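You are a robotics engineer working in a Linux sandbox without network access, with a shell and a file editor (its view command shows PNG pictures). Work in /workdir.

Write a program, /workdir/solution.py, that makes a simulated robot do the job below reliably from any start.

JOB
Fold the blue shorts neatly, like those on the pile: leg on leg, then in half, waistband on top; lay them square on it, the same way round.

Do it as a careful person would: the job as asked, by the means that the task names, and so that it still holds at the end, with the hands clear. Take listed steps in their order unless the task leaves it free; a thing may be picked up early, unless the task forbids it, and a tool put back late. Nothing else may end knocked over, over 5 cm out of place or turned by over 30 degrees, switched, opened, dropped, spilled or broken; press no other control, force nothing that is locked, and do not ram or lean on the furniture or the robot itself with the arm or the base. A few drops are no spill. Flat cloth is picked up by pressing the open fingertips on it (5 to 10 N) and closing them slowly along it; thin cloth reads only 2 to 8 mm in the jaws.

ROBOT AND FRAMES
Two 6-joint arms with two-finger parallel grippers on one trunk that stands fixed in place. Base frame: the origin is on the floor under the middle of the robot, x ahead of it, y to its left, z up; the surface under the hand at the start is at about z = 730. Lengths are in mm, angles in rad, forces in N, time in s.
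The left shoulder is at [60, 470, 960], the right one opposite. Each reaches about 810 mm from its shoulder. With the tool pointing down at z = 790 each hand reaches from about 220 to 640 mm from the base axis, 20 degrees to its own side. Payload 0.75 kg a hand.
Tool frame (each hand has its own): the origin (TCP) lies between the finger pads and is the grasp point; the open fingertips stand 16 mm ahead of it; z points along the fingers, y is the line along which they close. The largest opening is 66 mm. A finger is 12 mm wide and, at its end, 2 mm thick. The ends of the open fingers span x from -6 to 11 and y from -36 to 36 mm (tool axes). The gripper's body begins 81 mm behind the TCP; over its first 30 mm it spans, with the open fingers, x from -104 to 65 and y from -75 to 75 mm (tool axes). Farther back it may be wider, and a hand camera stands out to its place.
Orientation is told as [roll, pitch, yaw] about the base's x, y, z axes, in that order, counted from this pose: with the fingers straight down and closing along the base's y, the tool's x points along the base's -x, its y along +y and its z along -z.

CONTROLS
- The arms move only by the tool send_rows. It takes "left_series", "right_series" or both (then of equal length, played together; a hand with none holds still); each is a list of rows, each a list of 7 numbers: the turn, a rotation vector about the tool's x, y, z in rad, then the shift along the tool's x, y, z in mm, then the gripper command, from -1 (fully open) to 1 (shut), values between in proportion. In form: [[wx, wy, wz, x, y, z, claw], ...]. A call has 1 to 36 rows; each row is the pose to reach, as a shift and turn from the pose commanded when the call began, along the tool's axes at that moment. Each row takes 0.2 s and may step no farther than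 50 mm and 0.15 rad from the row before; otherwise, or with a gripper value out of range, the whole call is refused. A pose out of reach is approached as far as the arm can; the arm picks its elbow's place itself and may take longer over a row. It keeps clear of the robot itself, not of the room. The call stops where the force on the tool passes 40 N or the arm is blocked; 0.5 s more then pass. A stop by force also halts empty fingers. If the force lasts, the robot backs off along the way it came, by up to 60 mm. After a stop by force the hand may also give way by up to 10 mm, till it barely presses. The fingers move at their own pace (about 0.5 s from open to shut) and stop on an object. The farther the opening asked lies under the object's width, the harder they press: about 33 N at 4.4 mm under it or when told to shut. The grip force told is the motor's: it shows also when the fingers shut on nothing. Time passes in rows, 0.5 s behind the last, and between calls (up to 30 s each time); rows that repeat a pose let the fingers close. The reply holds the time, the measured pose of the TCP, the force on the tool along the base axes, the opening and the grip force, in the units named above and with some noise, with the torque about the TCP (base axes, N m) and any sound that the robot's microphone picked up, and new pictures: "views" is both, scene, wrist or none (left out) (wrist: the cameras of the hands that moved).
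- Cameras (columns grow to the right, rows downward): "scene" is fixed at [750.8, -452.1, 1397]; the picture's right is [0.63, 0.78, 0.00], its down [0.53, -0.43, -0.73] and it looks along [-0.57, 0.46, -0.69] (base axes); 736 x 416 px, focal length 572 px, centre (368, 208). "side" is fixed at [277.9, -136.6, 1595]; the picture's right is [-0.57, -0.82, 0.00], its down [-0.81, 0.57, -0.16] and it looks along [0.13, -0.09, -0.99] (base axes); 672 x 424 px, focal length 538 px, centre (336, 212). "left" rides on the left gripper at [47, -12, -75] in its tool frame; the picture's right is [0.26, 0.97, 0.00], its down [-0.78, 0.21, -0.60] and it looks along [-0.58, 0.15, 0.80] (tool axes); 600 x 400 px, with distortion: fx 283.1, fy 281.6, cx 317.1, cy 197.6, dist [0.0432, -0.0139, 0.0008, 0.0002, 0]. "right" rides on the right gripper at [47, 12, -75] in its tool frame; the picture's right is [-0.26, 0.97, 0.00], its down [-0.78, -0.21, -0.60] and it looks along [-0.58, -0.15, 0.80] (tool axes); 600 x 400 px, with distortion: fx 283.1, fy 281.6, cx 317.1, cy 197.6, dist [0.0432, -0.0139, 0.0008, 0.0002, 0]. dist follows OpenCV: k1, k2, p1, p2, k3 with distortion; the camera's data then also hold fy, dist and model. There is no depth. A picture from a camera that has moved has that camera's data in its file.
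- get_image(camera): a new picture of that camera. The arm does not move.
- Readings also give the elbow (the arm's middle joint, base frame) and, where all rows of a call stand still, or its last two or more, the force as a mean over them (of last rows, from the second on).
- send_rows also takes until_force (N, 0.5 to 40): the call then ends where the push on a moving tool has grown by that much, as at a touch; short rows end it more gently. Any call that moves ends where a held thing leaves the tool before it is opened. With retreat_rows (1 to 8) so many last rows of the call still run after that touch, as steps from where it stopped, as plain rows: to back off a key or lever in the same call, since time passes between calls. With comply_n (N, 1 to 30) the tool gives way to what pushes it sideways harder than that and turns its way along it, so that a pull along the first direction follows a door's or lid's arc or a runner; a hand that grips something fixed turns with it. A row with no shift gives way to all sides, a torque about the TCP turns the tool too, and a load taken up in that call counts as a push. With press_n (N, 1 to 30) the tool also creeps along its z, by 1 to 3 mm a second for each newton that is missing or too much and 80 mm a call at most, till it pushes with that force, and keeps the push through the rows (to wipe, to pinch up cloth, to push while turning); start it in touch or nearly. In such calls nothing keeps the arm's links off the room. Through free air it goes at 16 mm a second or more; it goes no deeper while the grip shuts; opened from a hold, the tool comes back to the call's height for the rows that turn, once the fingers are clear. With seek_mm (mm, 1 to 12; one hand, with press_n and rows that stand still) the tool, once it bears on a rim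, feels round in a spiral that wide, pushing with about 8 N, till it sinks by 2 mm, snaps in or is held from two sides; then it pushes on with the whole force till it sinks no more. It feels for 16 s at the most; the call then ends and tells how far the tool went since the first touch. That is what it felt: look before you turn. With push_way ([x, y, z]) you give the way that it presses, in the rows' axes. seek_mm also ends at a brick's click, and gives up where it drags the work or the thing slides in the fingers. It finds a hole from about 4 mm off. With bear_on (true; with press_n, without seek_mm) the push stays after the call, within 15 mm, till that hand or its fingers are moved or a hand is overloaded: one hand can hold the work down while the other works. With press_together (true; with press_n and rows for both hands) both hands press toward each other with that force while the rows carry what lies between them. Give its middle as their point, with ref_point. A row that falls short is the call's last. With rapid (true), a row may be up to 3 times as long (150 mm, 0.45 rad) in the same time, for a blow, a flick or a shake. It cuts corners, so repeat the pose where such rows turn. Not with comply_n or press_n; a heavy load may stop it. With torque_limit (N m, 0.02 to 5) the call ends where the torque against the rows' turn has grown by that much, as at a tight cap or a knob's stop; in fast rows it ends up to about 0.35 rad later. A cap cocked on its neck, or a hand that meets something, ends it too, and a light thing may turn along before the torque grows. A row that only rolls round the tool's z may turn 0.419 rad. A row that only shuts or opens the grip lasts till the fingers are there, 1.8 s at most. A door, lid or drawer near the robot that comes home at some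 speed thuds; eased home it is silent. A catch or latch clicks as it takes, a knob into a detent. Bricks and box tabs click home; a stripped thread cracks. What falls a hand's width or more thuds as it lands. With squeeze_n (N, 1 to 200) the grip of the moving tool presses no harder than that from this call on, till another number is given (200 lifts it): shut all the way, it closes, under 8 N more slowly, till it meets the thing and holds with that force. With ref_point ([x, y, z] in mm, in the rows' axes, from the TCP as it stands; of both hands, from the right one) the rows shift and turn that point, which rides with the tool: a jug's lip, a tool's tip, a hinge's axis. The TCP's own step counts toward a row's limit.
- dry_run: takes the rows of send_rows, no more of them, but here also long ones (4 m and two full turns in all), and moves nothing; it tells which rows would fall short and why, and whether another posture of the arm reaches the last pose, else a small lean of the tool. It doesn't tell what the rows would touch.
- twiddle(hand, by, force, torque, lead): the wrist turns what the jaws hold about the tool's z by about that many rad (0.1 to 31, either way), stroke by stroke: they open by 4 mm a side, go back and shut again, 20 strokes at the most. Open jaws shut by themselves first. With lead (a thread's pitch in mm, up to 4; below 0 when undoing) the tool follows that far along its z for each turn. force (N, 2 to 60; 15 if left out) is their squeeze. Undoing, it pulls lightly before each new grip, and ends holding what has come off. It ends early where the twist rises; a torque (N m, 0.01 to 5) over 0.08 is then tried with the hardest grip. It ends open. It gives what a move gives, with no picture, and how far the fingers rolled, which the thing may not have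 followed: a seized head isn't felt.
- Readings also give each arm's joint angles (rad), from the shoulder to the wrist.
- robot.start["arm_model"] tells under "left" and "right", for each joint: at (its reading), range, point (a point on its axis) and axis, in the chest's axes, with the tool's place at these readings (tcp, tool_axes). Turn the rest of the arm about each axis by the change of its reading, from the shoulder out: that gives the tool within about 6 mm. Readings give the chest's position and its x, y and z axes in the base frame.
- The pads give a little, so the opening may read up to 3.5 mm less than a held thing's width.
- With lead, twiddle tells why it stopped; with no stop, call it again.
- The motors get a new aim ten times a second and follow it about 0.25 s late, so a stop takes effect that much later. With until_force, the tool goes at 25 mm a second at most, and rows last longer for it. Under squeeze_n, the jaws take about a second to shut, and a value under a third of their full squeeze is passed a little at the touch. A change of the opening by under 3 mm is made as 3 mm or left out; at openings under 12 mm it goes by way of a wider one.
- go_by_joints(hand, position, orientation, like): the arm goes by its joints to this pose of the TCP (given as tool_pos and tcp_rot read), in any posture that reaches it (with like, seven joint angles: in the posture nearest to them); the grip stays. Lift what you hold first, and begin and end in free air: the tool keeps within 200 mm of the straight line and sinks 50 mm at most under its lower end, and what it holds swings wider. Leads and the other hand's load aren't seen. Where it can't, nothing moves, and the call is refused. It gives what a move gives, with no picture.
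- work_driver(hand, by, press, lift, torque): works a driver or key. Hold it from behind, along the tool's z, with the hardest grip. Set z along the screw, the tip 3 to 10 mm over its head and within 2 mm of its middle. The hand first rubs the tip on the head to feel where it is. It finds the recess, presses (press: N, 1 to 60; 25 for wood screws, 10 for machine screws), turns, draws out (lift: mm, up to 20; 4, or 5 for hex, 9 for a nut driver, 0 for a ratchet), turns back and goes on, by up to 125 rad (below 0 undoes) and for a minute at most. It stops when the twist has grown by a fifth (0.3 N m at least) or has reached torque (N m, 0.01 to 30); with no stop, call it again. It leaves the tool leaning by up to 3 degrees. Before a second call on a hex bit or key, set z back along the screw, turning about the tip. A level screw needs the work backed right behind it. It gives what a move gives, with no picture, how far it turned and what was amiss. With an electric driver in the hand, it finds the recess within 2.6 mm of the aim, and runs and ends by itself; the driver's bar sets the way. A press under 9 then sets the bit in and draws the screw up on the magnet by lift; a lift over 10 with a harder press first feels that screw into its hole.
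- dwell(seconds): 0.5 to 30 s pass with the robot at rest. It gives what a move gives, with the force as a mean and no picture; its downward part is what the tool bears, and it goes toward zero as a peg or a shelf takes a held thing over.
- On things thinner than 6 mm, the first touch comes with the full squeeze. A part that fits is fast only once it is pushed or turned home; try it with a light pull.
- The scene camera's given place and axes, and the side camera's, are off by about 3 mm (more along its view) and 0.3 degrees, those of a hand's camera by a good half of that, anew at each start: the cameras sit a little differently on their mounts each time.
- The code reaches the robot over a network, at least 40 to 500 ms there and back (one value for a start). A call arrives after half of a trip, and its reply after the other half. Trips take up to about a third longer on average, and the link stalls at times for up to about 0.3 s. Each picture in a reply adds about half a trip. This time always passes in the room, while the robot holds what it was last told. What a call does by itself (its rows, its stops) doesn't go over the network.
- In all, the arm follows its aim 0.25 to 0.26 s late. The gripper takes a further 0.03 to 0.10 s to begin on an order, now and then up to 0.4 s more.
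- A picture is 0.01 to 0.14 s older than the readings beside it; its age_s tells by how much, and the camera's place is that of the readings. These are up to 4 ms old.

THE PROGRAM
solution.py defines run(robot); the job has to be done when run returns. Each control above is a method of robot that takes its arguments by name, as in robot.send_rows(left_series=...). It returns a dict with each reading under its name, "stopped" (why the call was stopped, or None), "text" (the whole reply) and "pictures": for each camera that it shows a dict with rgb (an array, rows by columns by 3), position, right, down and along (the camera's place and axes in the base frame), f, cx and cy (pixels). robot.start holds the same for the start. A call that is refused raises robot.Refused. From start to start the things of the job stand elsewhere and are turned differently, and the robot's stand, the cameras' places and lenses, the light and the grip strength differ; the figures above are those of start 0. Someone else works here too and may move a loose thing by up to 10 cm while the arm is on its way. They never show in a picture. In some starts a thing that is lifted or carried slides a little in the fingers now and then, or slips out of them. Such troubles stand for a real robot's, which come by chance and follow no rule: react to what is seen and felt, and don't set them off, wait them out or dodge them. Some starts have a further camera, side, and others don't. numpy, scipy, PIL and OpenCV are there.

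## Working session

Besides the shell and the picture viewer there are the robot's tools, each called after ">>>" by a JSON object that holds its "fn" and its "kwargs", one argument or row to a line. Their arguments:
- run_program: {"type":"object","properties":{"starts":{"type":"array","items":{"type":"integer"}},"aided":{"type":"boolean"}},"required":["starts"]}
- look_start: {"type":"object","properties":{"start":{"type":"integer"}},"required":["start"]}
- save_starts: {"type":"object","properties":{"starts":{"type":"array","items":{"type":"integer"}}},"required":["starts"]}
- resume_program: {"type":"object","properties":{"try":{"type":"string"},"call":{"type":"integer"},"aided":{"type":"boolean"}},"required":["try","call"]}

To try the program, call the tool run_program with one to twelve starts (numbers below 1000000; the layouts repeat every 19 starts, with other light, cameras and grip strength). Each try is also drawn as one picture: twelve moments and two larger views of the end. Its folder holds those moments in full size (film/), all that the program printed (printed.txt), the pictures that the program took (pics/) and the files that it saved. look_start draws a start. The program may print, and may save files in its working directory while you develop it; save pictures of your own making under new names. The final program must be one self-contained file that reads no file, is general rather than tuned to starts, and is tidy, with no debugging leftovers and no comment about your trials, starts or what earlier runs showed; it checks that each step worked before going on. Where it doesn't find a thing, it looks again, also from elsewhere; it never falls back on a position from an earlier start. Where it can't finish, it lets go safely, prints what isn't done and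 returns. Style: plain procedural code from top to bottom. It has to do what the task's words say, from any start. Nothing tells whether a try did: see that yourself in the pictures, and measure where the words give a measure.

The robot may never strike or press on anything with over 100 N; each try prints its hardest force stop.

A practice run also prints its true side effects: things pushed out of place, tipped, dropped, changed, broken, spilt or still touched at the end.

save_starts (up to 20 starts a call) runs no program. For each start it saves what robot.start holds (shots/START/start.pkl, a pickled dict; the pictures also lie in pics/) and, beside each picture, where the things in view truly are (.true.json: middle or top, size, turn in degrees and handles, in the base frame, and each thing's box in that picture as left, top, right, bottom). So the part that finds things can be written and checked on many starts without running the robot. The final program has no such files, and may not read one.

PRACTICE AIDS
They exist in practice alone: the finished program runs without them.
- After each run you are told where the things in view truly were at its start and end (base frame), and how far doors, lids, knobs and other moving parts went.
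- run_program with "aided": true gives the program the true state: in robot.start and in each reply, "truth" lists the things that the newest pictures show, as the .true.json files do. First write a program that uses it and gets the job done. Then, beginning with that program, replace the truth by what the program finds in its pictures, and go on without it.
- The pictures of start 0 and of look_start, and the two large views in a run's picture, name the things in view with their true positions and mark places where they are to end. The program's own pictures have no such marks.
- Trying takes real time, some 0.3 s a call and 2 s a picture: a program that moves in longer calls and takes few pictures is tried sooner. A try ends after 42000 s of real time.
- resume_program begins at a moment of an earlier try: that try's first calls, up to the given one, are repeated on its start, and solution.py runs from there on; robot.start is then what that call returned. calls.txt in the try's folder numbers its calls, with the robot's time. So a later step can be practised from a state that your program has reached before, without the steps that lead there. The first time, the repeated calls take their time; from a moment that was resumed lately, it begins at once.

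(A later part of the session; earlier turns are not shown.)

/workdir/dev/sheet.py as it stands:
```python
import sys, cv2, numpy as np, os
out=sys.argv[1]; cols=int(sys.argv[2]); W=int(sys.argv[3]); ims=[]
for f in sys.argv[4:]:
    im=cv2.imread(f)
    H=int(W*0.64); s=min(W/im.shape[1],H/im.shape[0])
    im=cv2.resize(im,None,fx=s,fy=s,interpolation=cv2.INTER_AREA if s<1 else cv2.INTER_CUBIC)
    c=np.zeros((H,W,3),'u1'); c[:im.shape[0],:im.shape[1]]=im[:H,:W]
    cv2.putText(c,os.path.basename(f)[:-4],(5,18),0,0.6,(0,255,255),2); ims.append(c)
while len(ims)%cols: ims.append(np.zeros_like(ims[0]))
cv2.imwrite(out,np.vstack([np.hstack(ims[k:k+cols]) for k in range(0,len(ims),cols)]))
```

View /workdir/pics/s.png

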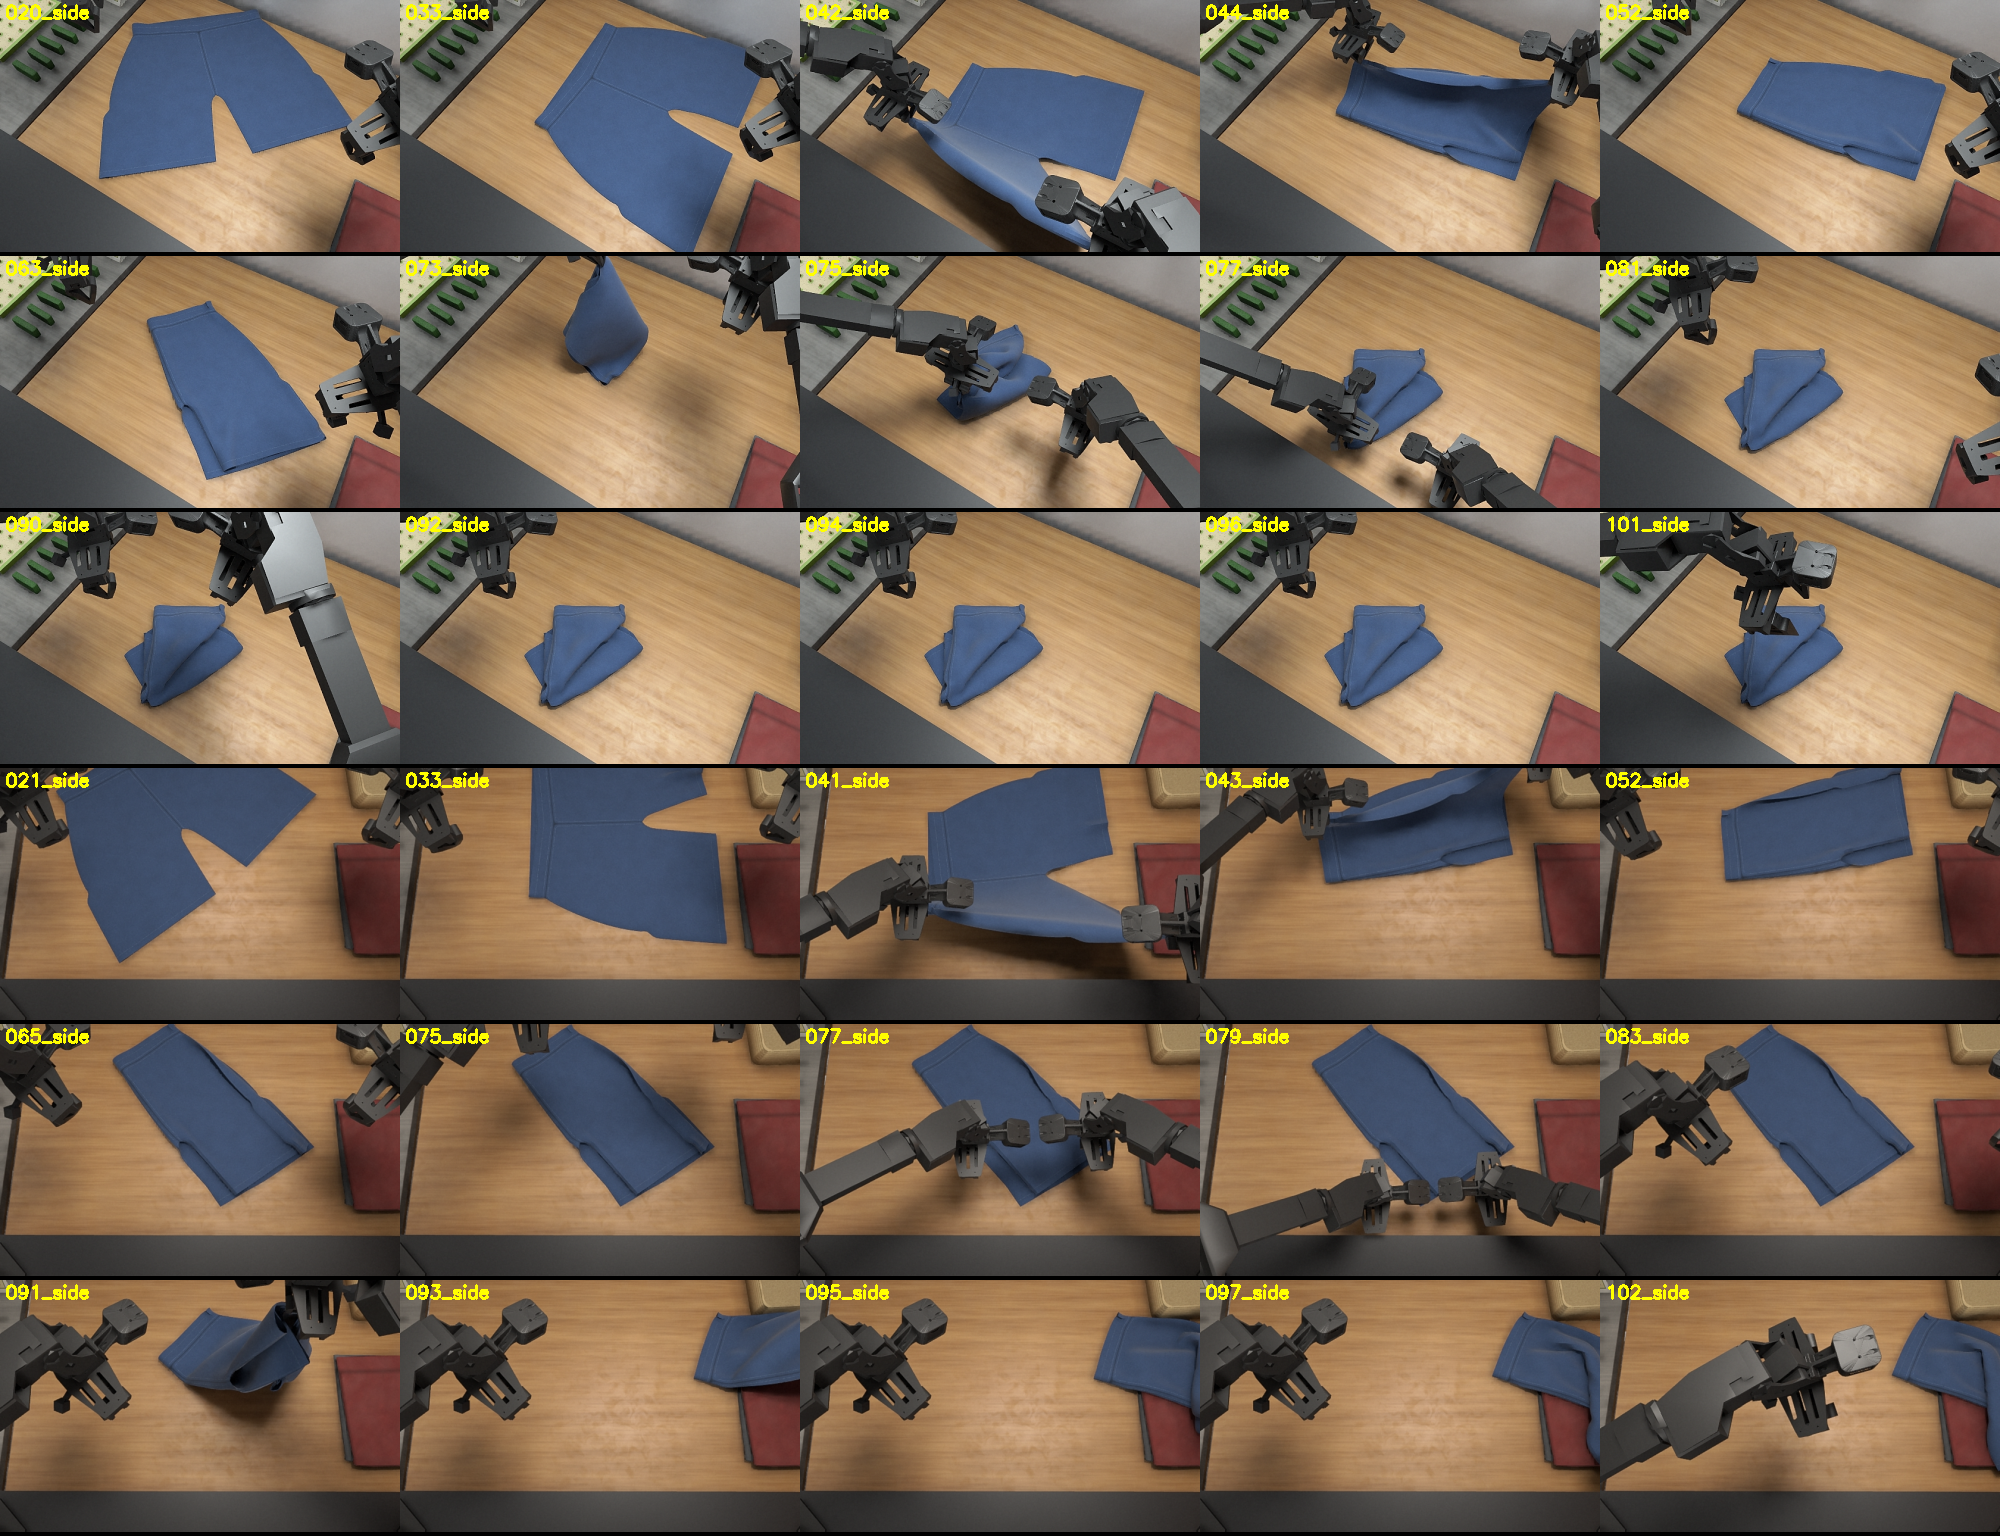

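```bash
cd /workdir && for k in 0 4 3 15 8; do echo == $k; sed -n '/KEEP back/,/KEEP packet/p' runs/016_start$k/log.txt | cut -c1-230; done
```

```text
== 0
KEEP back after call 52
[53] play t=109.2 real=2090 | l [404  87 766] d=[2 0 6] tilt=1 roll=0.6 Fz=2.7 w=56.2/0 | r [ 545 -110  759] d=[ 3  2 -1] tilt=11 roll=-5.4 Fz=1.5 w=57.6/0
[54] play t=110.5 real=2097 | l [401  88 758] d=[-1  2 -2] tilt=0 roll=0.1 Fz=0.9 w=56.2/0 | r [ 543 -109  759] d=[ 1  3 -1] tilt=11 roll=-5.1 Fz=1.8 w=57.6/0
[55] play t=111.7 real=2134 | l [401  88 758] d=[-1  2 -2] tilt=0 roll=0.1 Fz=1.2 w=56.2/0 | r [ 539 -112  752] d=[-3  0 -8] tilt=11 roll=-4.4 Fz=-0.4 w=57.6/0
[56] play t=112.7 real=2192 | l [400  89 738] d=[-1  2 -1] tilt=1 roll=-0.0 Fz=2.4 w=56.2/0 | r [ 544 -112  744] d=[ 2 -1  5] tilt=12 roll=-5.6 Fz=2.9 w=57.6/0
      T [[376, -234, 749], [401, -272, 732], [716, 96, 734], [722, 108, 754]] neck [602 246 745] top 764.0
[57] play t=114.1 real=2293 | l [401  89 732] d=[-1  2 -7] tilt=1 roll=0.1 Fz=9.5 w=55.8/0 | r [ 543 -113  734] d=[ 1 -1 -5] tilt=12 roll=-5.3 Fz=4.5 w=57.6/0
      T [[377, -230, 747], [402, -271, 733], [716, 96, 734], [721, 108, 756]] neck [602 246 745] top 764.0
[58] play t=116.5 real=2475 | l [406  90 732] d=[ 4  3 -7] tilt=0 roll=0.1 Fz=10.6 w=0.0/26 | r [ 544 -111  730] d=[ 2  1 -9] tilt=12 roll=-5.6 Fz=10.3 w=1.4/32
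      T [[388, -230, 750], [404, -272, 733], [716, 96, 734], [724, 106, 751]] neck [603 246 745] top 764.0
span 249.70934532293188
[59] play t=118.6 real=2633 STOP=stopped in row 4 (left hand): the held thing left the tool; the commanded pose is now the measured one | l [400  94 797] d=[-199   -2 -253] tilt=2 roll=-0.1 Fz=2.5 w=0.0/26 | r [ 544 -111  793] d=[
      T [[407, -230, 747], [404, -272, 733], [716, 95, 734], [723, 95, 752]] neck [608 240 751] top 806.0
      TEXT stopped in row 4 (left hand): the held thing left the tool; the commanded pose is now the measured one
FAILED a move ended early: stopped in row 4 (left hand): the held thing left the tool; the commanded pose is now the measured one
== 4
KEEP back after call 51
[52] play t=112.3 real=2121 | l [413 104 753] d=[ 6  2 -7] tilt=0 roll=0.5 Fz=2.4 w=44.1/0 | r [ 543 -120  753] d=[ 2  0 -7] tilt=13 roll=-2.3 Fz=1.2 w=43.3/0
[53] play t=113.6 real=2161 | l [410 101 752] d=[ 2 -1 -8] tilt=0 roll=-0.0 Fz=0.4 w=44.1/0 | r [ 539 -121  745] d=[ -1  -1 -15] tilt=13 roll=-1.9 Fz=-1.0 w=43.3/0
      T [[368, -222, 751], [390, -260, 732], [721, 95, 734], [725, 102, 752]] neck [619 250 746] top 762.0
[54] play t=114.9 real=2232 | l [408 103 751] d=[ 0  1 -9] tilt=0 roll=-0.2 Fz=-2.3 w=44.1/0 | r [ 538 -121  747] d=[ -3  -1 -13] tilt=13 roll=-2.3 Fz=-3.3 w=43.3/0
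      T [[367, -222, 751], [390, -260, 732], [721, 95, 734], [725, 102, 752]] neck [619 250 746] top 762.0
[55] play t=116.0 real=2282 | l [410 100 746] d=[ 2 -2  7] tilt=1 roll=0.1 Fz=1.9 w=44.1/0 | r [ 544 -118  747] d=[3 2 8] tilt=14 roll=-4.2 Fz=0.6 w=43.3/0
      T [[367, -222, 751], [390, -260, 732], [721, 95, 734], [725, 101, 751]] neck [619 250 746] top 762.0
[56] play t=117.6 real=2383 | l [410 101 735] d=[ 2 -2 -4] tilt=1 roll=0.0 Fz=3.5 w=44.1/0 | r [ 545 -115  742] d=[4 5 3] tilt=14 roll=-4.9 Fz=3.4 w=43.3/0
      T [[367, -221, 751], [390, -260, 732], [721, 95, 734], [725, 101, 751]] neck [619 250 746] top 763.0
[57] play t=120.4 real=2564 | l [413 101 731] d=[ 5 -1 -8] tilt=1 roll=0.4 Fz=12.1 w=0.0/26 | r [ 545 -110  732] d=[ 4 10 -7] tilt=14 roll=-5.2 Fz=10.2 w=0.0/23
      T [[370, -221, 751], [390, -261, 732], [715, 98, 734], [719, 105, 751]] neck [608 252 747] top 763.0
span 255.2857483242696
[58] play t=125.0 real=2715 | l [ 545   87 1048] d=[-4 -3 -2] tilt=28 roll=20.3 Fz=-1.6 w=0.0/26 | r [ 562 -150 1027] d=[  2  16 -23] tilt=20 roll=-16.8 Fz=-4.3 w=0.0/23
      T [[370, -221, 751], [390, -261, 732], [715, 98, 734], [719, 105, 751]] neck [609 252 747] top 763.0
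[60] play t=128.9 real=2746 | l [358  83 826] d=[ -2   1 -19] tilt=2 roll=-1.2 Fz=-1.2 w=0.0/26 | r [ 374 -163  830] d=[  4  11 -15] tilt=1 roll=-0.9 Fz=-2.0 w=0.0/23
[62] play t=132.1 real=2769 | l [261  75 748] d=[ 1 -2 -2] tilt=0 roll=-0.1 Fz=2.6 w=0.0/26 | r [ 277 -162  752] d=[ 7 16  2] tilt=3 roll=-2.2 Fz=2.8 w=0.0/23
[64] play t=135.2 real=2789 | l [256  82 814] d=[ -3   5 -21] tilt=2 roll=-1.1 Fz=-4.6 w=43.7/0 | r [ 270 -169  820] d=[  0   9 -15] tilt=1 roll=-1.4 Fz=-4.4 w=43.3/0
[65] play t=137.7 real=2807 | l [ 345  174 1003] d=[ -5  -6 -17] tilt=4 roll=-0.2 Fz=-3.7 w=66.1/0 | r [ 350 -316 1011] d=[ 0 14 -9] tilt=6 roll=-2.0 Fz=-4.4 w=66.1/0
SEEN packet [229.9  -6.   31.1] corners [[9.0, -256.0], [5.0, -301.0], [469.0, -162.0], [476.0, -158.0]]
KEEP packet after call 67
== 3
KEEP back after call 50
[51] play t=91.7 real=1560 | l [443 102 756] d=[ 1  0 -4] tilt=3 roll=-3.4 Fz=2.4 w=63.6/0 | r [ 513 -134  760] d=[2 0 0] tilt=3 roll=3.3 Fz=2.1 w=64.8/0
[52] play t=92.5 real=1584 | l [443 101 737] d=[ 2 -1 -2] tilt=4 roll=-3.5 Fz=2.4 w=63.6/0 | r [ 514 -133  741] d=[3 1 2] tilt=3 roll=3.4 Fz=2.5 w=64.8/0
      T [[347, -253, 745], [337, -238, 732], [741, 24, 733], [748, 22, 748]] neck [689 196 748] top 752.0
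[53] play t=93.7 real=1695 | l [445 100 732] d=[ 3 -2 -7] tilt=4 roll=-3.8 Fz=10.8 w=63.9/1 | r [ 514 -132  732] d=[ 3  1 -7] tilt=4 roll=3.5 Fz=6.1 w=64.8/0
      T [[347, -253, 745], [337, -238, 732], [742, 24, 733], [748, 22, 748]] neck [689 196 749] top 751.0
[54] play t=99.4 real=2204 | l [448  90 733] d=[  6 -11  -6] tilt=5 roll=-5.4 Fz=11.7 w=6.9/10 | r [ 512 -119  735] d=[ 1 15 -4] tilt=5 roll=4.6 Fz=10.0 w=6.3/19
      T [[370, -247, 745], [342, -236, 732], [740, 23, 733], [745, 17, 747]] neck [687 192 751] top 762.0
span 224.38565423763538
[55] play t=103.3 real=2486 | l [ 570   47 1033] d=[ -3  -8 -17] tilt=37 roll=-20.0 Fz=-5.7 w=3.6/30 | r [ 565 -161 1023] d=[ -3   9 -27] tilt=19 roll=9.6 Fz=-0.6 w=3.3/30
      T [[533, -197, 865], [506, -36, 732], [640, 4, 752], [669, -68, 805]] neck [625 108 819] top 1056.0
[57] play t=106.2 real=2692 | l [381  53 821] d=[ -2  -6 -24] tilt=1 roll=0.5 Fz=-1.8 w=3.6/30 | r [ 377 -157  824] d=[ -1   8 -21] tilt=1 roll=-0.9 Fz=-2.6 w=3.3/30
      T [[406, -203, 731], [492, -30, 731], [609, -29, 733], [613, -83, 740]] neck [565 100 751] top 848.0
[59] play t=108.2 real=2828 | l [292  55 740] d=[  8  -7 -10] tilt=1 roll=-0.6 Fz=1.8 w=3.6/30 | r [ 286 -151  747] d=[ 7 12 -3] tilt=1 roll=0.3 Fz=4.5 w=3.3/30
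      T [[367, -212, 732], [444, -19, 731], [553, -50, 733], [546, -102, 740]] neck [541  86 756] top 770.0
[61] play t=110.3 real=2958 | l [287  65 806] d=[  3   3 -29] tilt=2 roll=1.6 Fz=-4.4 w=43.5/0 | r [ 278 -162  811] d=[  0   0 -24] tilt=2 roll=-2.3 Fz=-4.4 w=43.2/0
      T [[368, -213, 731], [444, -20, 731], [553, -50, 733], [547, -102, 740]] neck [541  85 755] top 768.0
[62] play t=112.5 real=2974 | l [349 173 996] d=[ -1  -7 -24] tilt=4 roll=0.7 Fz=-3.4 w=66.0/0 | r [ 346 -321 1003] d=[ -4   9 -17] tilt=5 roll=-1.7 Fz=-3.9 w=65.4/0
SEEN packet [366.8 175.5 -31.8] corners [[206.0, -330.0], [169.0, -125.0], [277.0, -94.0], [299.0, -141.0]]
KEEP packet after call 64
== 15
KEEP back after call 51
[52] play t=104.6 real=1790 | l [417  97 758] d=[11 11 -2] tilt=3 roll=-2.7 Fz=1.8 w=55.6/0 | r [ 557 -126  761] d=[ 5 -3  1] tilt=6 roll=3.0 Fz=1.2 w=57.6/0
[53] play t=105.9 real=1799 | l [410  85 757] d=[ 3 -1 -3] tilt=4 roll=-4.2 Fz=1.3 w=55.6/0 | r [ 556 -121  760] d=[3 2 0] tilt=7 roll=4.1 Fz=1.4 w=57.6/0
[54] play t=107.0 real=1839 | l [405  88 753] d=[-1  1 -7] tilt=4 roll=-3.5 Fz=0.0 w=55.6/0 | r [ 549 -125  747] d=[ -3  -2 -13] tilt=6 roll=4.1 Fz=-0.4 w=57.6/0
[55] play t=107.9 real=1903 | l [407  85 745] d=[ 1 -2  6] tilt=5 roll=-4.7 Fz=2.7 w=55.6/0 | r [ 553 -123  741] d=[1 0 2] tilt=7 roll=4.1 Fz=1.7 w=57.6/0
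[56] play t=109.3 real=1991 | l [406  86 734] d=[-1 -1 -5] tilt=4 roll=-4.3 Fz=1.5 w=55.6/0 | r [ 552 -122  732] d=[ 0  1 -7] tilt=7 roll=4.1 Fz=5.9 w=57.6/0
[57] play t=111.7 real=2219 | l [409  81 732] d=[ 3 -6 -7] tilt=6 roll=-5.6 Fz=11.2 w=2.2/33 | r [ 551 -110  734] d=[-1 13 -5] tilt=8 roll=4.9 Fz=8.9 w=3.4/33
      T [[422, -271, 741], [408, -270, 732], [721, 99, 734], [724, 105, 752]] neck [611 256 741] top 766.0
span 249.49360235427554
[58] play t=116.1 real=2489 | l [ 556   59 1038] d=[ -6 -10 -12] tilt=32 roll=-19.4 Fz=-4.4 w=2.0/33 | r [ 555 -169 1019] d=[ -1  12 -31] tilt=16 roll=8.7 Fz=-0.5 w=2.2/34
      T [[536, -208, 847], [451, -1, 732], [505, 121, 731], [620, -83, 794]] neck [662  64 818] top 1054.0
[60] play t=119.6 real=2698 | l [368  67 825] d=[ -3  -5 -20] tilt=1 roll=0.4 Fz=-3.2 w=2.0/33 | r [ 364 -168  827] d=[ -3   9 -18] tilt=1 roll=-0.5 Fz=-1.6 w=2.2/33
      T [[429, -219, 732], [451, -1, 732], [495, 125, 734], [570, -133, 739]] neck [616  51 776] top 851.0
[62] play t=122.3 real=2862 | l [275  69 746] d=[ 3 -6 -4] tilt=2 roll=-1.4 Fz=1.0 w=2.0/33 | r [ 274 -164  748] d=[ 8 11 -2] tilt=2 roll=0.4 Fz=3.5 w=2.2/33
      T [[402, -221, 732], [415, 10, 731], [474, 127, 732], [537, -86, 757]] neck [531  95 778] top 778.0
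[64] play t=124.9 real=3041 | l [271  76 812] d=[  0   2 -23] tilt=1 roll=0.8 Fz=-3.1 w=43.6/0 | r [ 266 -174  814] d=[ -1   1 -21] tilt=2 roll=-1.9 Fz=-4.1 w=44.0/0
      T [[402, -221, 732], [415, 10, 731], [474, 127, 732], [537, -89, 755]] neck [534  94 775] top 775.0
[65] play t=127.3 real=3057 | l [ 352  175 1005] d=[  2  -5 -15] tilt=4 roll=0.1 Fz=-4.6 w=66.0/0 | r [ 344 -321 1004] d=[ -6   9 -16] tilt=5 roll=-1.2 Fz=-4.5 w=66.0/0
SEEN packet [246.3  90.1  -2.3] corners [[168.0, -305.0], [172.0, -73.0], [226.0, 46.0], [298.0, -167.0]]
KEEP packet after call 67
== 8
KEEP back after call 52
[53] play t=97.5 real=1831 | l [383  70 762] d=[1 2 2] tilt=4 roll=-3.8 Fz=2.5 w=56.4/0 | r [568 -94 762] d=[2 5 2] tilt=26 roll=-9.8 Fz=2.5 w=57.0/0
[54] play t=98.6 real=1846 | l [383  66 762] d=[ 1 -2  2] tilt=4 roll=-4.4 Fz=1.6 w=56.4/0 | r [ 565 -101  749] d=[  0  -2 -11] tilt=26 roll=-9.2 Fz=-1.5 w=57.0/0
[55] play t=99.7 real=1863 | l [384  66 762] d=[ 1 -2  2] tilt=4 roll=-4.4 Fz=2.4 w=56.4/0 | r [ 565 -102  747] d=[ -1  -3 -13] tilt=26 roll=-9.4 Fz=-3.7 w=57.0/0
[56] play t=100.6 real=1892 | l [383  67 740] d=[ 1 -1  1] tilt=4 roll=-4.1 Fz=2.3 w=56.4/0 | r [568 -99 746] d=[3 0 7] tilt=27 roll=-10.7 Fz=2.4 w=57.0/0
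[57] play t=101.9 real=2000 | l [385  65 733] d=[ 2 -2 -6] tilt=4 roll=-4.4 Fz=4.9 w=56.4/0 | r [572 -97 741] d=[6 2 2] tilt=27 roll=-11.2 Fz=5.8 w=57.0/0
      T [[478, -281, 741], [463, -279, 732], [683, 151, 733], [687, 155, 752]] neck [544 271 746] top 754.0
[58] play t=104.7 real=2330 | l [389  62 733] d=[ 7 -6 -6] tilt=5 roll=-5.4 Fz=9.9 w=3.8/33 | r [581 -95 734] d=[15  4 -5] tilt=27 roll=-12.1 Fz=10.0 w=0.0/25
      T [[484, -272, 742], [465, -278, 732], [681, 149, 734], [683, 151, 753]] neck [547 275 746] top 755.0
span 254.33730213624793
[59] play t=109.3 real=2674 | l [ 542   93 1041] d=[-3 -4 -9] tilt=26 roll=-17.3 Fz=-6.6 w=3.5/33 | r [ 580 -152 1027] d=[ 17   5 -23] tilt=22 roll=-19.1 Fz=-2.2 w=0.0/25
      T [[458, 27, 742], [456, 52, 732], [618, 112, 739], [642, 103, 748]] neck [502 189 818] top 1055.0
[61] play t=112.4 real=2864 | l [355  81 822] d=[ -1  -2 -23] tilt=1 roll=1.0 Fz=-1.8 w=3.5/33 | r [ 388 -177  828] d=[ 14  -6 -17] tilt=0 roll=-0.3 Fz=-0.8 w=0.0/25
      T [[453, 23, 731], [455, 53, 731], [616, 101, 731], [631, 95, 743]] neck [470 190 738] top 836.0
[63] play t=114.8 real=3047 | l [265  70 751] d=[ 9 -6  1] tilt=1 roll=-0.5 Fz=3.9 w=3.5/33 | r [ 295 -175  750] d=[21  2  0] tilt=2 roll=-1.9 Fz=2.9 w=0.0/25
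      T [[408, 30, 731], [418, 59, 731], [557, 41, 733], [566, 41, 750]] neck [472 198 741] top 779.0
[65] play t=117.2 real=3195 | l [256  79 812] d=[  0   3 -23] tilt=2 roll=1.9 Fz=-2.9 w=43.5/0 | r [ 287 -182  819] d=[ 13  -4 -16] tilt=1 roll=-0.5 Fz=-4.1 w=44.3/0
      T [[408, 30, 731], [418, 59, 731], [557, 41, 732], [568, 41, 747]] neck [472 199 740] top 782.0
[66] play t=119.6 real=3215 | l [ 344  173 1001] d=[ -6  -7 -19] tilt=5 roll=-0.2 Fz=-4.3 w=65.9/0 | r [ 363 -329 1006] d=[ 13   1 -14] tilt=6 roll=-2.0 Fz=-4.6 w=65.9/0
SEEN packet [226.   91.9  26.2] corners [[136.0, -136.0], [158.0, -114.0], [275.0, -192.0], [285.0, -196.0]]
KEEP packet after call 68
```

```bash
cd /workdir && python dev/sheet.py pics/s.png 3 660 $(for k in 0 3 15 8; do ls runs/016_start$k/pics/*side.png | sed -n '6,8p'; done)
```

```text
(no output)
```

View /workdir/pics/s.png

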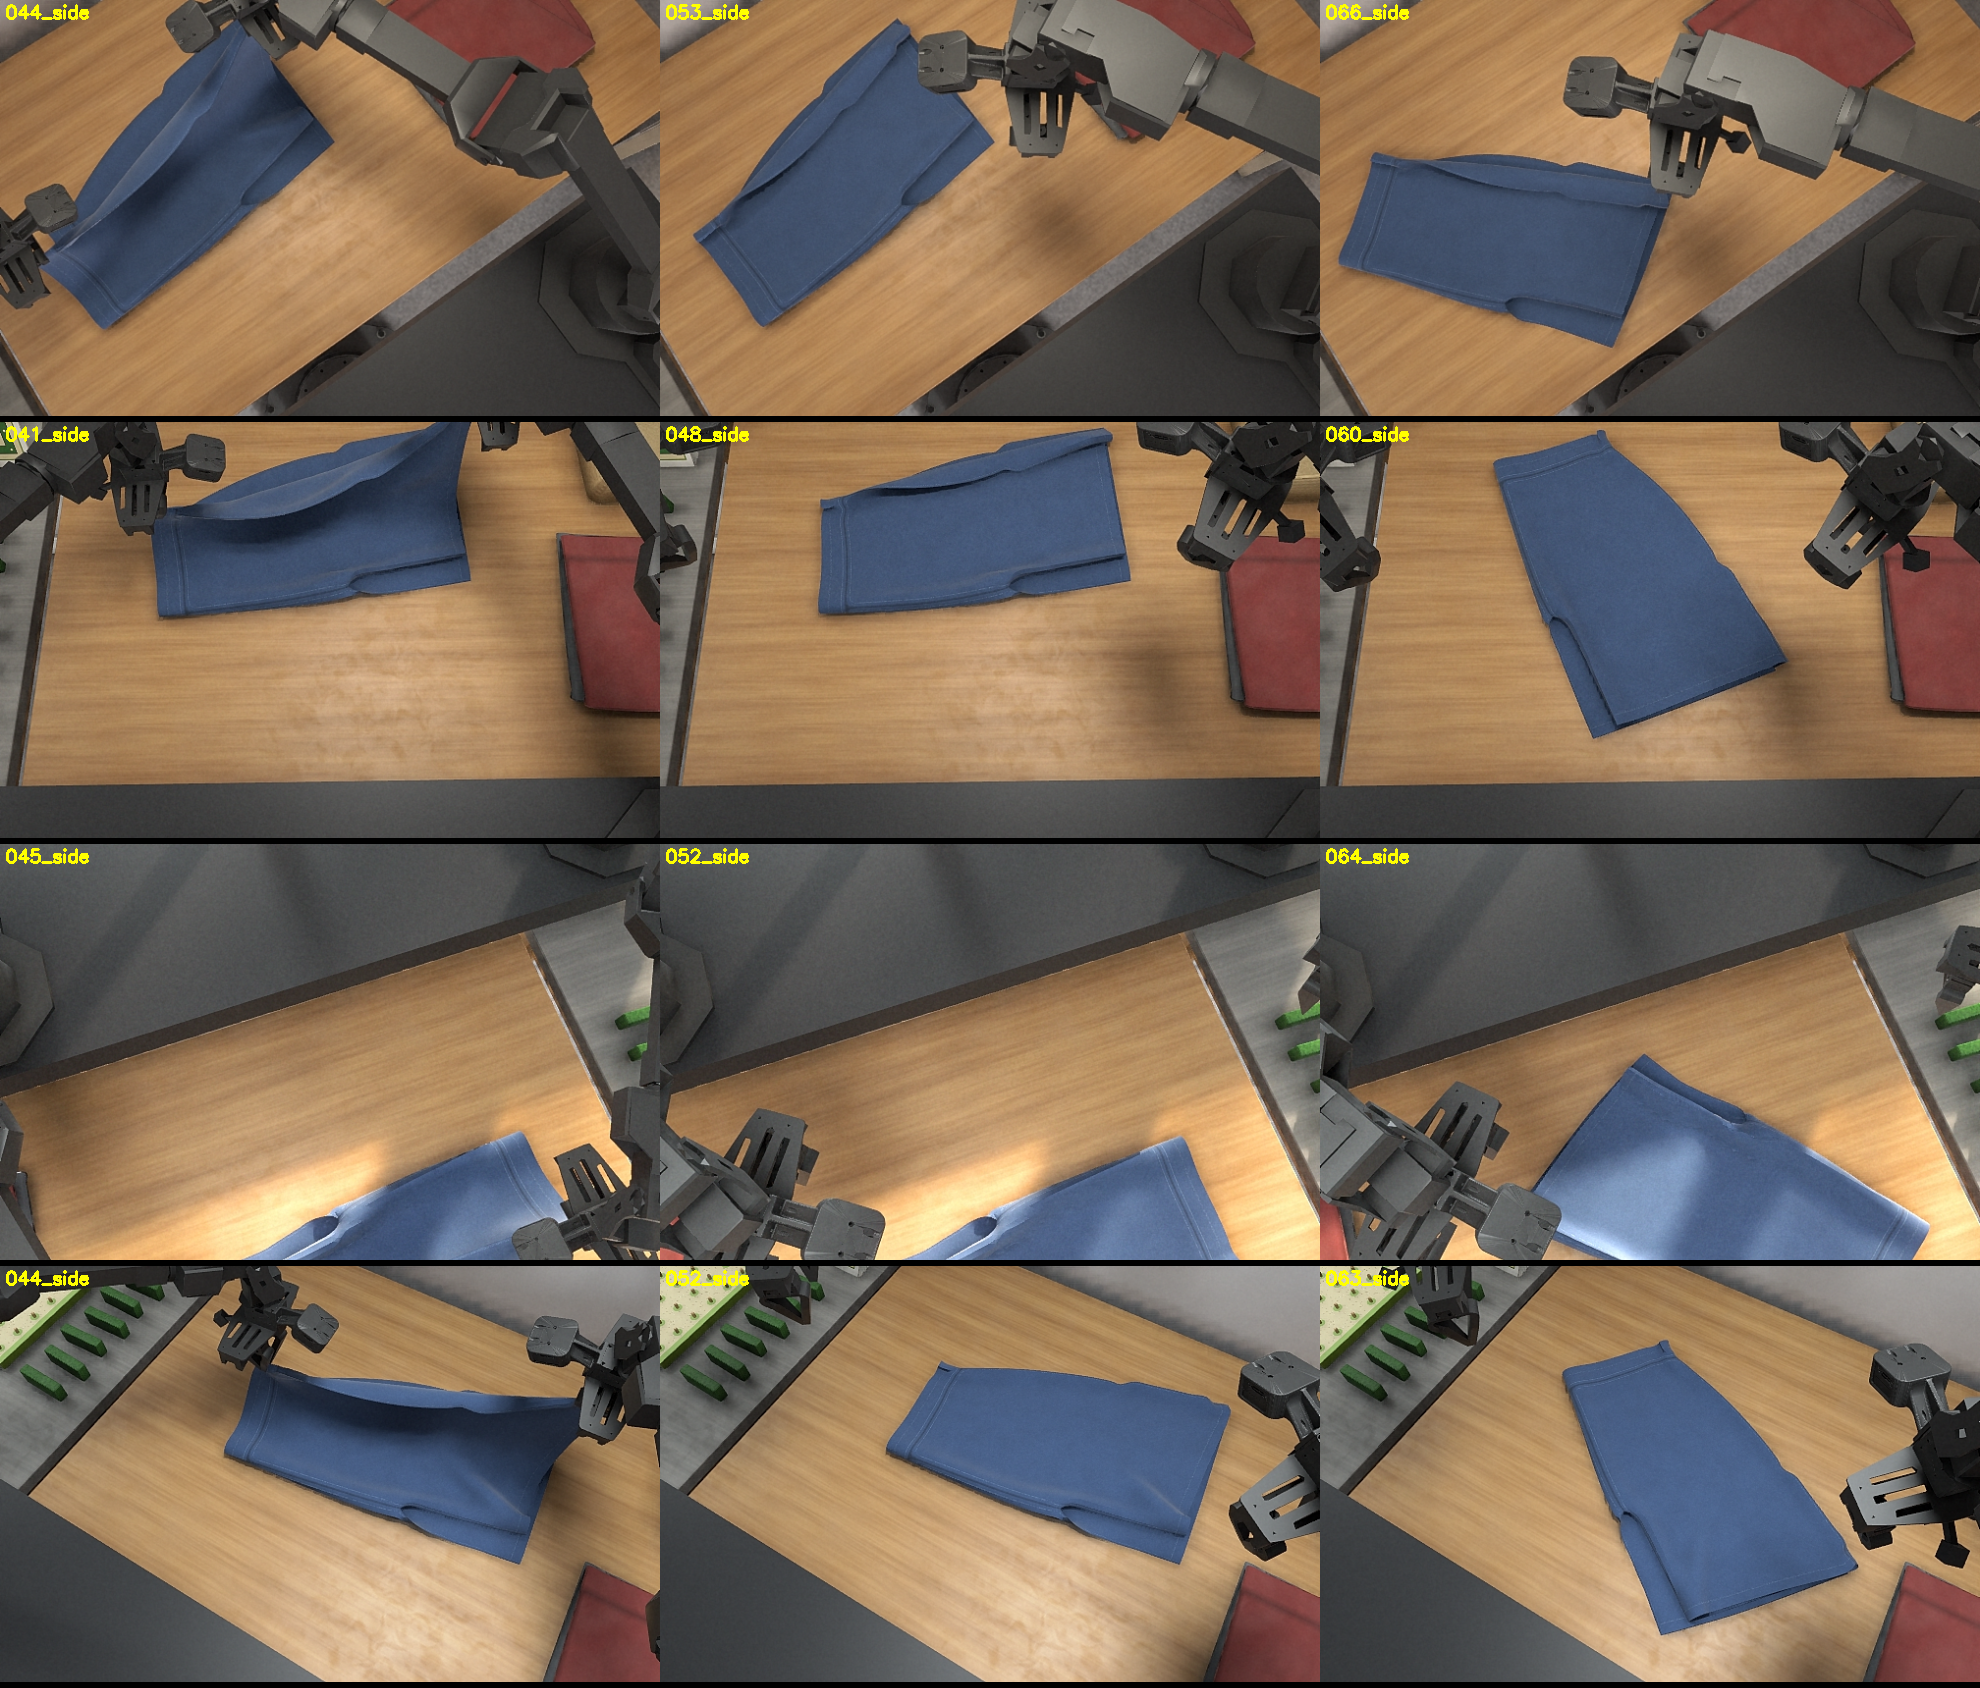

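```bash
cd /workdir && ls runs/016_start15/pics/*.png runs/016_start3/pics/*.png | sed 's/.*start//' | tr '\n' ' '; cat runs/016_start14/log.txt | tail -14 | cut -c1-230
```

```text
15/pics/000_left.png 15/pics/000_right.png 15/pics/000_scene.png 15/pics/000_side.png 15/pics/001_left.png 15/pics/001_right.png 15/pics/002_left.png 15/pics/002_right.png 15/pics/004_left.png 15/pics/004_right.png 15/pics/005_left.png 15/pics/005_right.png 15/pics/007_scene.png 15/pics/008_side.png 15/pics/019_left.png 15/pics/019_right.png 15/pics/020_scene.png 15/pics/021_side.png 15/pics/031_left.png 15/pics/031_right.png 15/pics/033_scene.png 15/pics/034_side.png 15/pics/040_left.png 15/pics/040_right.png 15/pics/041_left.png 15/pics/041_right.png 15/pics/042_left.png 15/pics/042_right.png 15/pics/042_scene.png 15/pics/043_side.png 15/pics/044_left.png 15/pics/044_right.png 15/pics/044_scene.png 15/pics/045_side.png 15/pics/050_left.png 15/pics/050_right.png 15/pics/051_scene.png 15/pics/052_side.png 15/pics/061_left.png 15/pics/061_right.png 15/pics/063_scene.png 15/pics/064_side.png 15/pics/070_left.png 15/pics/070_right.png 15/pics/071_left.png 15/pics/071_right.png 15/pics/073_left.png 15/pics/073_right.png 15/pics/073_scene.png 15/pics/074_side.png 15/pics/075_left.png 15/pics/075_right.png 15/pics/075_scene.png 15/pics/076_side.png 15/pics/077_left.png 15/pics/077_right.png 15/pics/077_scene.png 15/pics/078_side.png 15/pics/080_left.png 15/pics/080_right.png 15/pics/081_scene.png 15/pics/082_side.png 15/pics/087_right.png 15/pics/089_right.png 15/pics/090_right.png 15/pics/090_scene.png 15/pics/091_side.png 15/pics/092_right.png 15/pics/092_scene.png 15/pics/093_side.png 15/pics/094_right.png 15/pics/094_scene.png 15/pics/095_side.png 15/pics/098_left.png 15/pics/098_right.png 15/pics/099_scene.png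 15/pics/100_side.png 3/pics/000_left.png 3/pics/000_right.png 3/pics/000_scene.png 3/pics/000_side.png 3/pics/001_left.png 3/pics/001_right.png 3/pics/002_left.png 3/pics/002_right.png 3/pics/004_left.png 3/pics/004_right.png 3/pics/005_left.png 3/pics/005_right.png 3/pics/006_scene.png 3/pics/007_side.png 3/pics/017_left.png 3/pics/017_right.png 3/pics/018_scene.png 3/pics/019_side.png 3/pics/028_left.png 3/pics/028_right.png 3/pics/029_scene.png 3/pics/030_side.png 3/pics/036_left.png 3/pics/036_right.png 3/pics/037_left.png 3/pics/037_right.png 3/pics/038_left.png 3/pics/038_right.png 3/pics/038_scene.png 3/pics/039_side.png 3/pics/040_left.png 3/pics/040_right.png 3/pics/040_scene.png 3/pics/041_side.png 3/pics/046_left.png 3/pics/046_right.png 3/pics/047_scene.png 3/pics/048_side.png 3/pics/057_left.png 3/pics/057_right.png 3/pics/059_scene.png 3/pics/060_side.png 3/pics/063_left.png 3/pics/063_right.png 3/pics/065_left.png 3/pics/065_right.png 3/pics/067_left.png 3/pics/067_right.png 3/pics/067_scene.png 3/pics/068_side.png 3/pics/069_left.png 3/pics/069_right.png 3/pics/069_scene.png 3/pics/070_side.png 3/pics/071_left.png 3/pics/071_right.png 3/pics/071_scene.png 3/pics/072_side.png 3/pics/074_left.png 3/pics/074_right.png 3/pics/075_scene.png 3/pics/076_side.png 3/pics/082_right.png 3/pics/083_right.png 3/pics/084_right.png 3/pics/084_scene.png 3/pics/085_side.png 3/pics/086_right.png 3/pics/086_scene.png 3/pics/087_side.png 3/pics/088_right.png 3/pics/088_scene.png 3/pics/089_side.png 3/pics/092_left.png 3/pics/092_right.png 3/pics/093_scene.png 3/pics/094_side.png goal [ 589.6 -279.7   93. ]
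SEEN turned [ 580.7 -279.1   90.8] corners [[-0.0, 320.0], [-10.0, -290.0], [474.0, -198.0], [475.0, 197.0]]
KEEP turned after call 25
[26] play t=62.9 real=535 | r [ 287 -246  748] d=[ 9  9 -2] tilt=5 roll=-4.3 Fz=3.2 w=44.1/0 | l [390 177 755] d=[1 1 5] tilt=4 roll=3.6 Fz=2.6 w=44.3/0
[27] play t=64.2 real=538 | r [ 275 -259  741] d=[-4 -3 -9] tilt=2 roll=-1.9 Fz=-3.8 w=44.1/0 | l [387 179 749] d=[-2  3 -1] tilt=2 roll=2.3 Fz=2.1 w=44.3/0
[28] play t=65.5 real=542 | r [ 278 -257  747] d=[ 0 -1 -3] tilt=2 roll=-2.3 Fz=-4.5 w=44.1/0 | l [387 177 749] d=[-2  1 -1] tilt=2 roll=2.3 Fz=2.3 w=44.3/0
[29] play t=66.8 real=549 | l [388 176 738] d=[-1  0  2] tilt=2 roll=2.3 Fz=2.3 w=44.3/0 | r [ 283 -252  744] d=[4 3 8] tilt=4 roll=-3.5 Fz=3.2 w=44.1/0
[30] play t=68.2 real=570 | l [389 174 732] d=[ 0 -2 -4] tilt=3 roll=2.6 Fz=8.2 w=44.1/0 | r [ 283 -253  736] d=[4 3 0] tilt=4 roll=-3.6 Fz=2.7 w=44.1/0
      T [[261, -284, 734], [871, -285, 732], [772, 198, 735], [380, 192, 740]] neck [573 197 732] top 762.0
[31] play t=70.5 real=630 | l [391 172 733] d=[ 2 -4 -3] tilt=3 roll=3.0 Fz=7.8 w=4.0/23 | r [ 283 -252  735] d=[ 5  3 -1] tilt=4 roll=-3.6 Fz=3.1 w=0.0/18
      T [[260, -285, 733], [885, -267, 734], [752, 208, 735], [389, 185, 742]] neck [556 201 732] top 753.0
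[32] play t=73.8 real=730 | r [ 244 -252  976] d=[-6  1 -9] tilt=1 roll=1.4 Fz=-4.4 w=0.0/18 | l [325 179 862] d=[ -2   2 -18] tilt=2 roll=-0.9 Fz=-5.4 w=4.0/23
      T [[227, -248, 732], [856, -168, 735], [635, 274, 736], [323, 192, 873]] neck [447 231 755] top 884.0
FAILED missed
```

```bash
cd /workdir && python dev/sheet.py pics/s.png 4 500 runs/016_start15/pics/{070_left,071_left,070_right,071_right,073_scene,073_right,073_left,063_scene}.png runs/016_start3/pics/{063_left,065_left,063_right,065_right,067_scene,067_right,067_left,059_scene}.png runs/016_start4/pics/07{1,2,3}_{left,right}.png $(ls runs/016_start14/pics/*right.png | tail -3) 2>&1 | tail -1; ls runs/016_start4/pics | grep "^07"
```

```text
AttributeError: 'NoneType' object has no attribute 'shape'
071_left.json
071_left.png
071_right.json
071_right.png
072_left.json
072_left.png
072_right.json
072_right.png
074_left.json
074_left.png
074_right.json
074_right.png
074_scene.json
074_scene.png
075_side.json
075_side.png
076_left.json
076_left.png
076_right.json
076_right.png
076_scene.json
076_scene.png
077_side.json
077_side.png
078_left.json
078_left.png
078_right.json
078_right.png
078_scene.json
078_scene.png
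079_side.json
079_side.png
```

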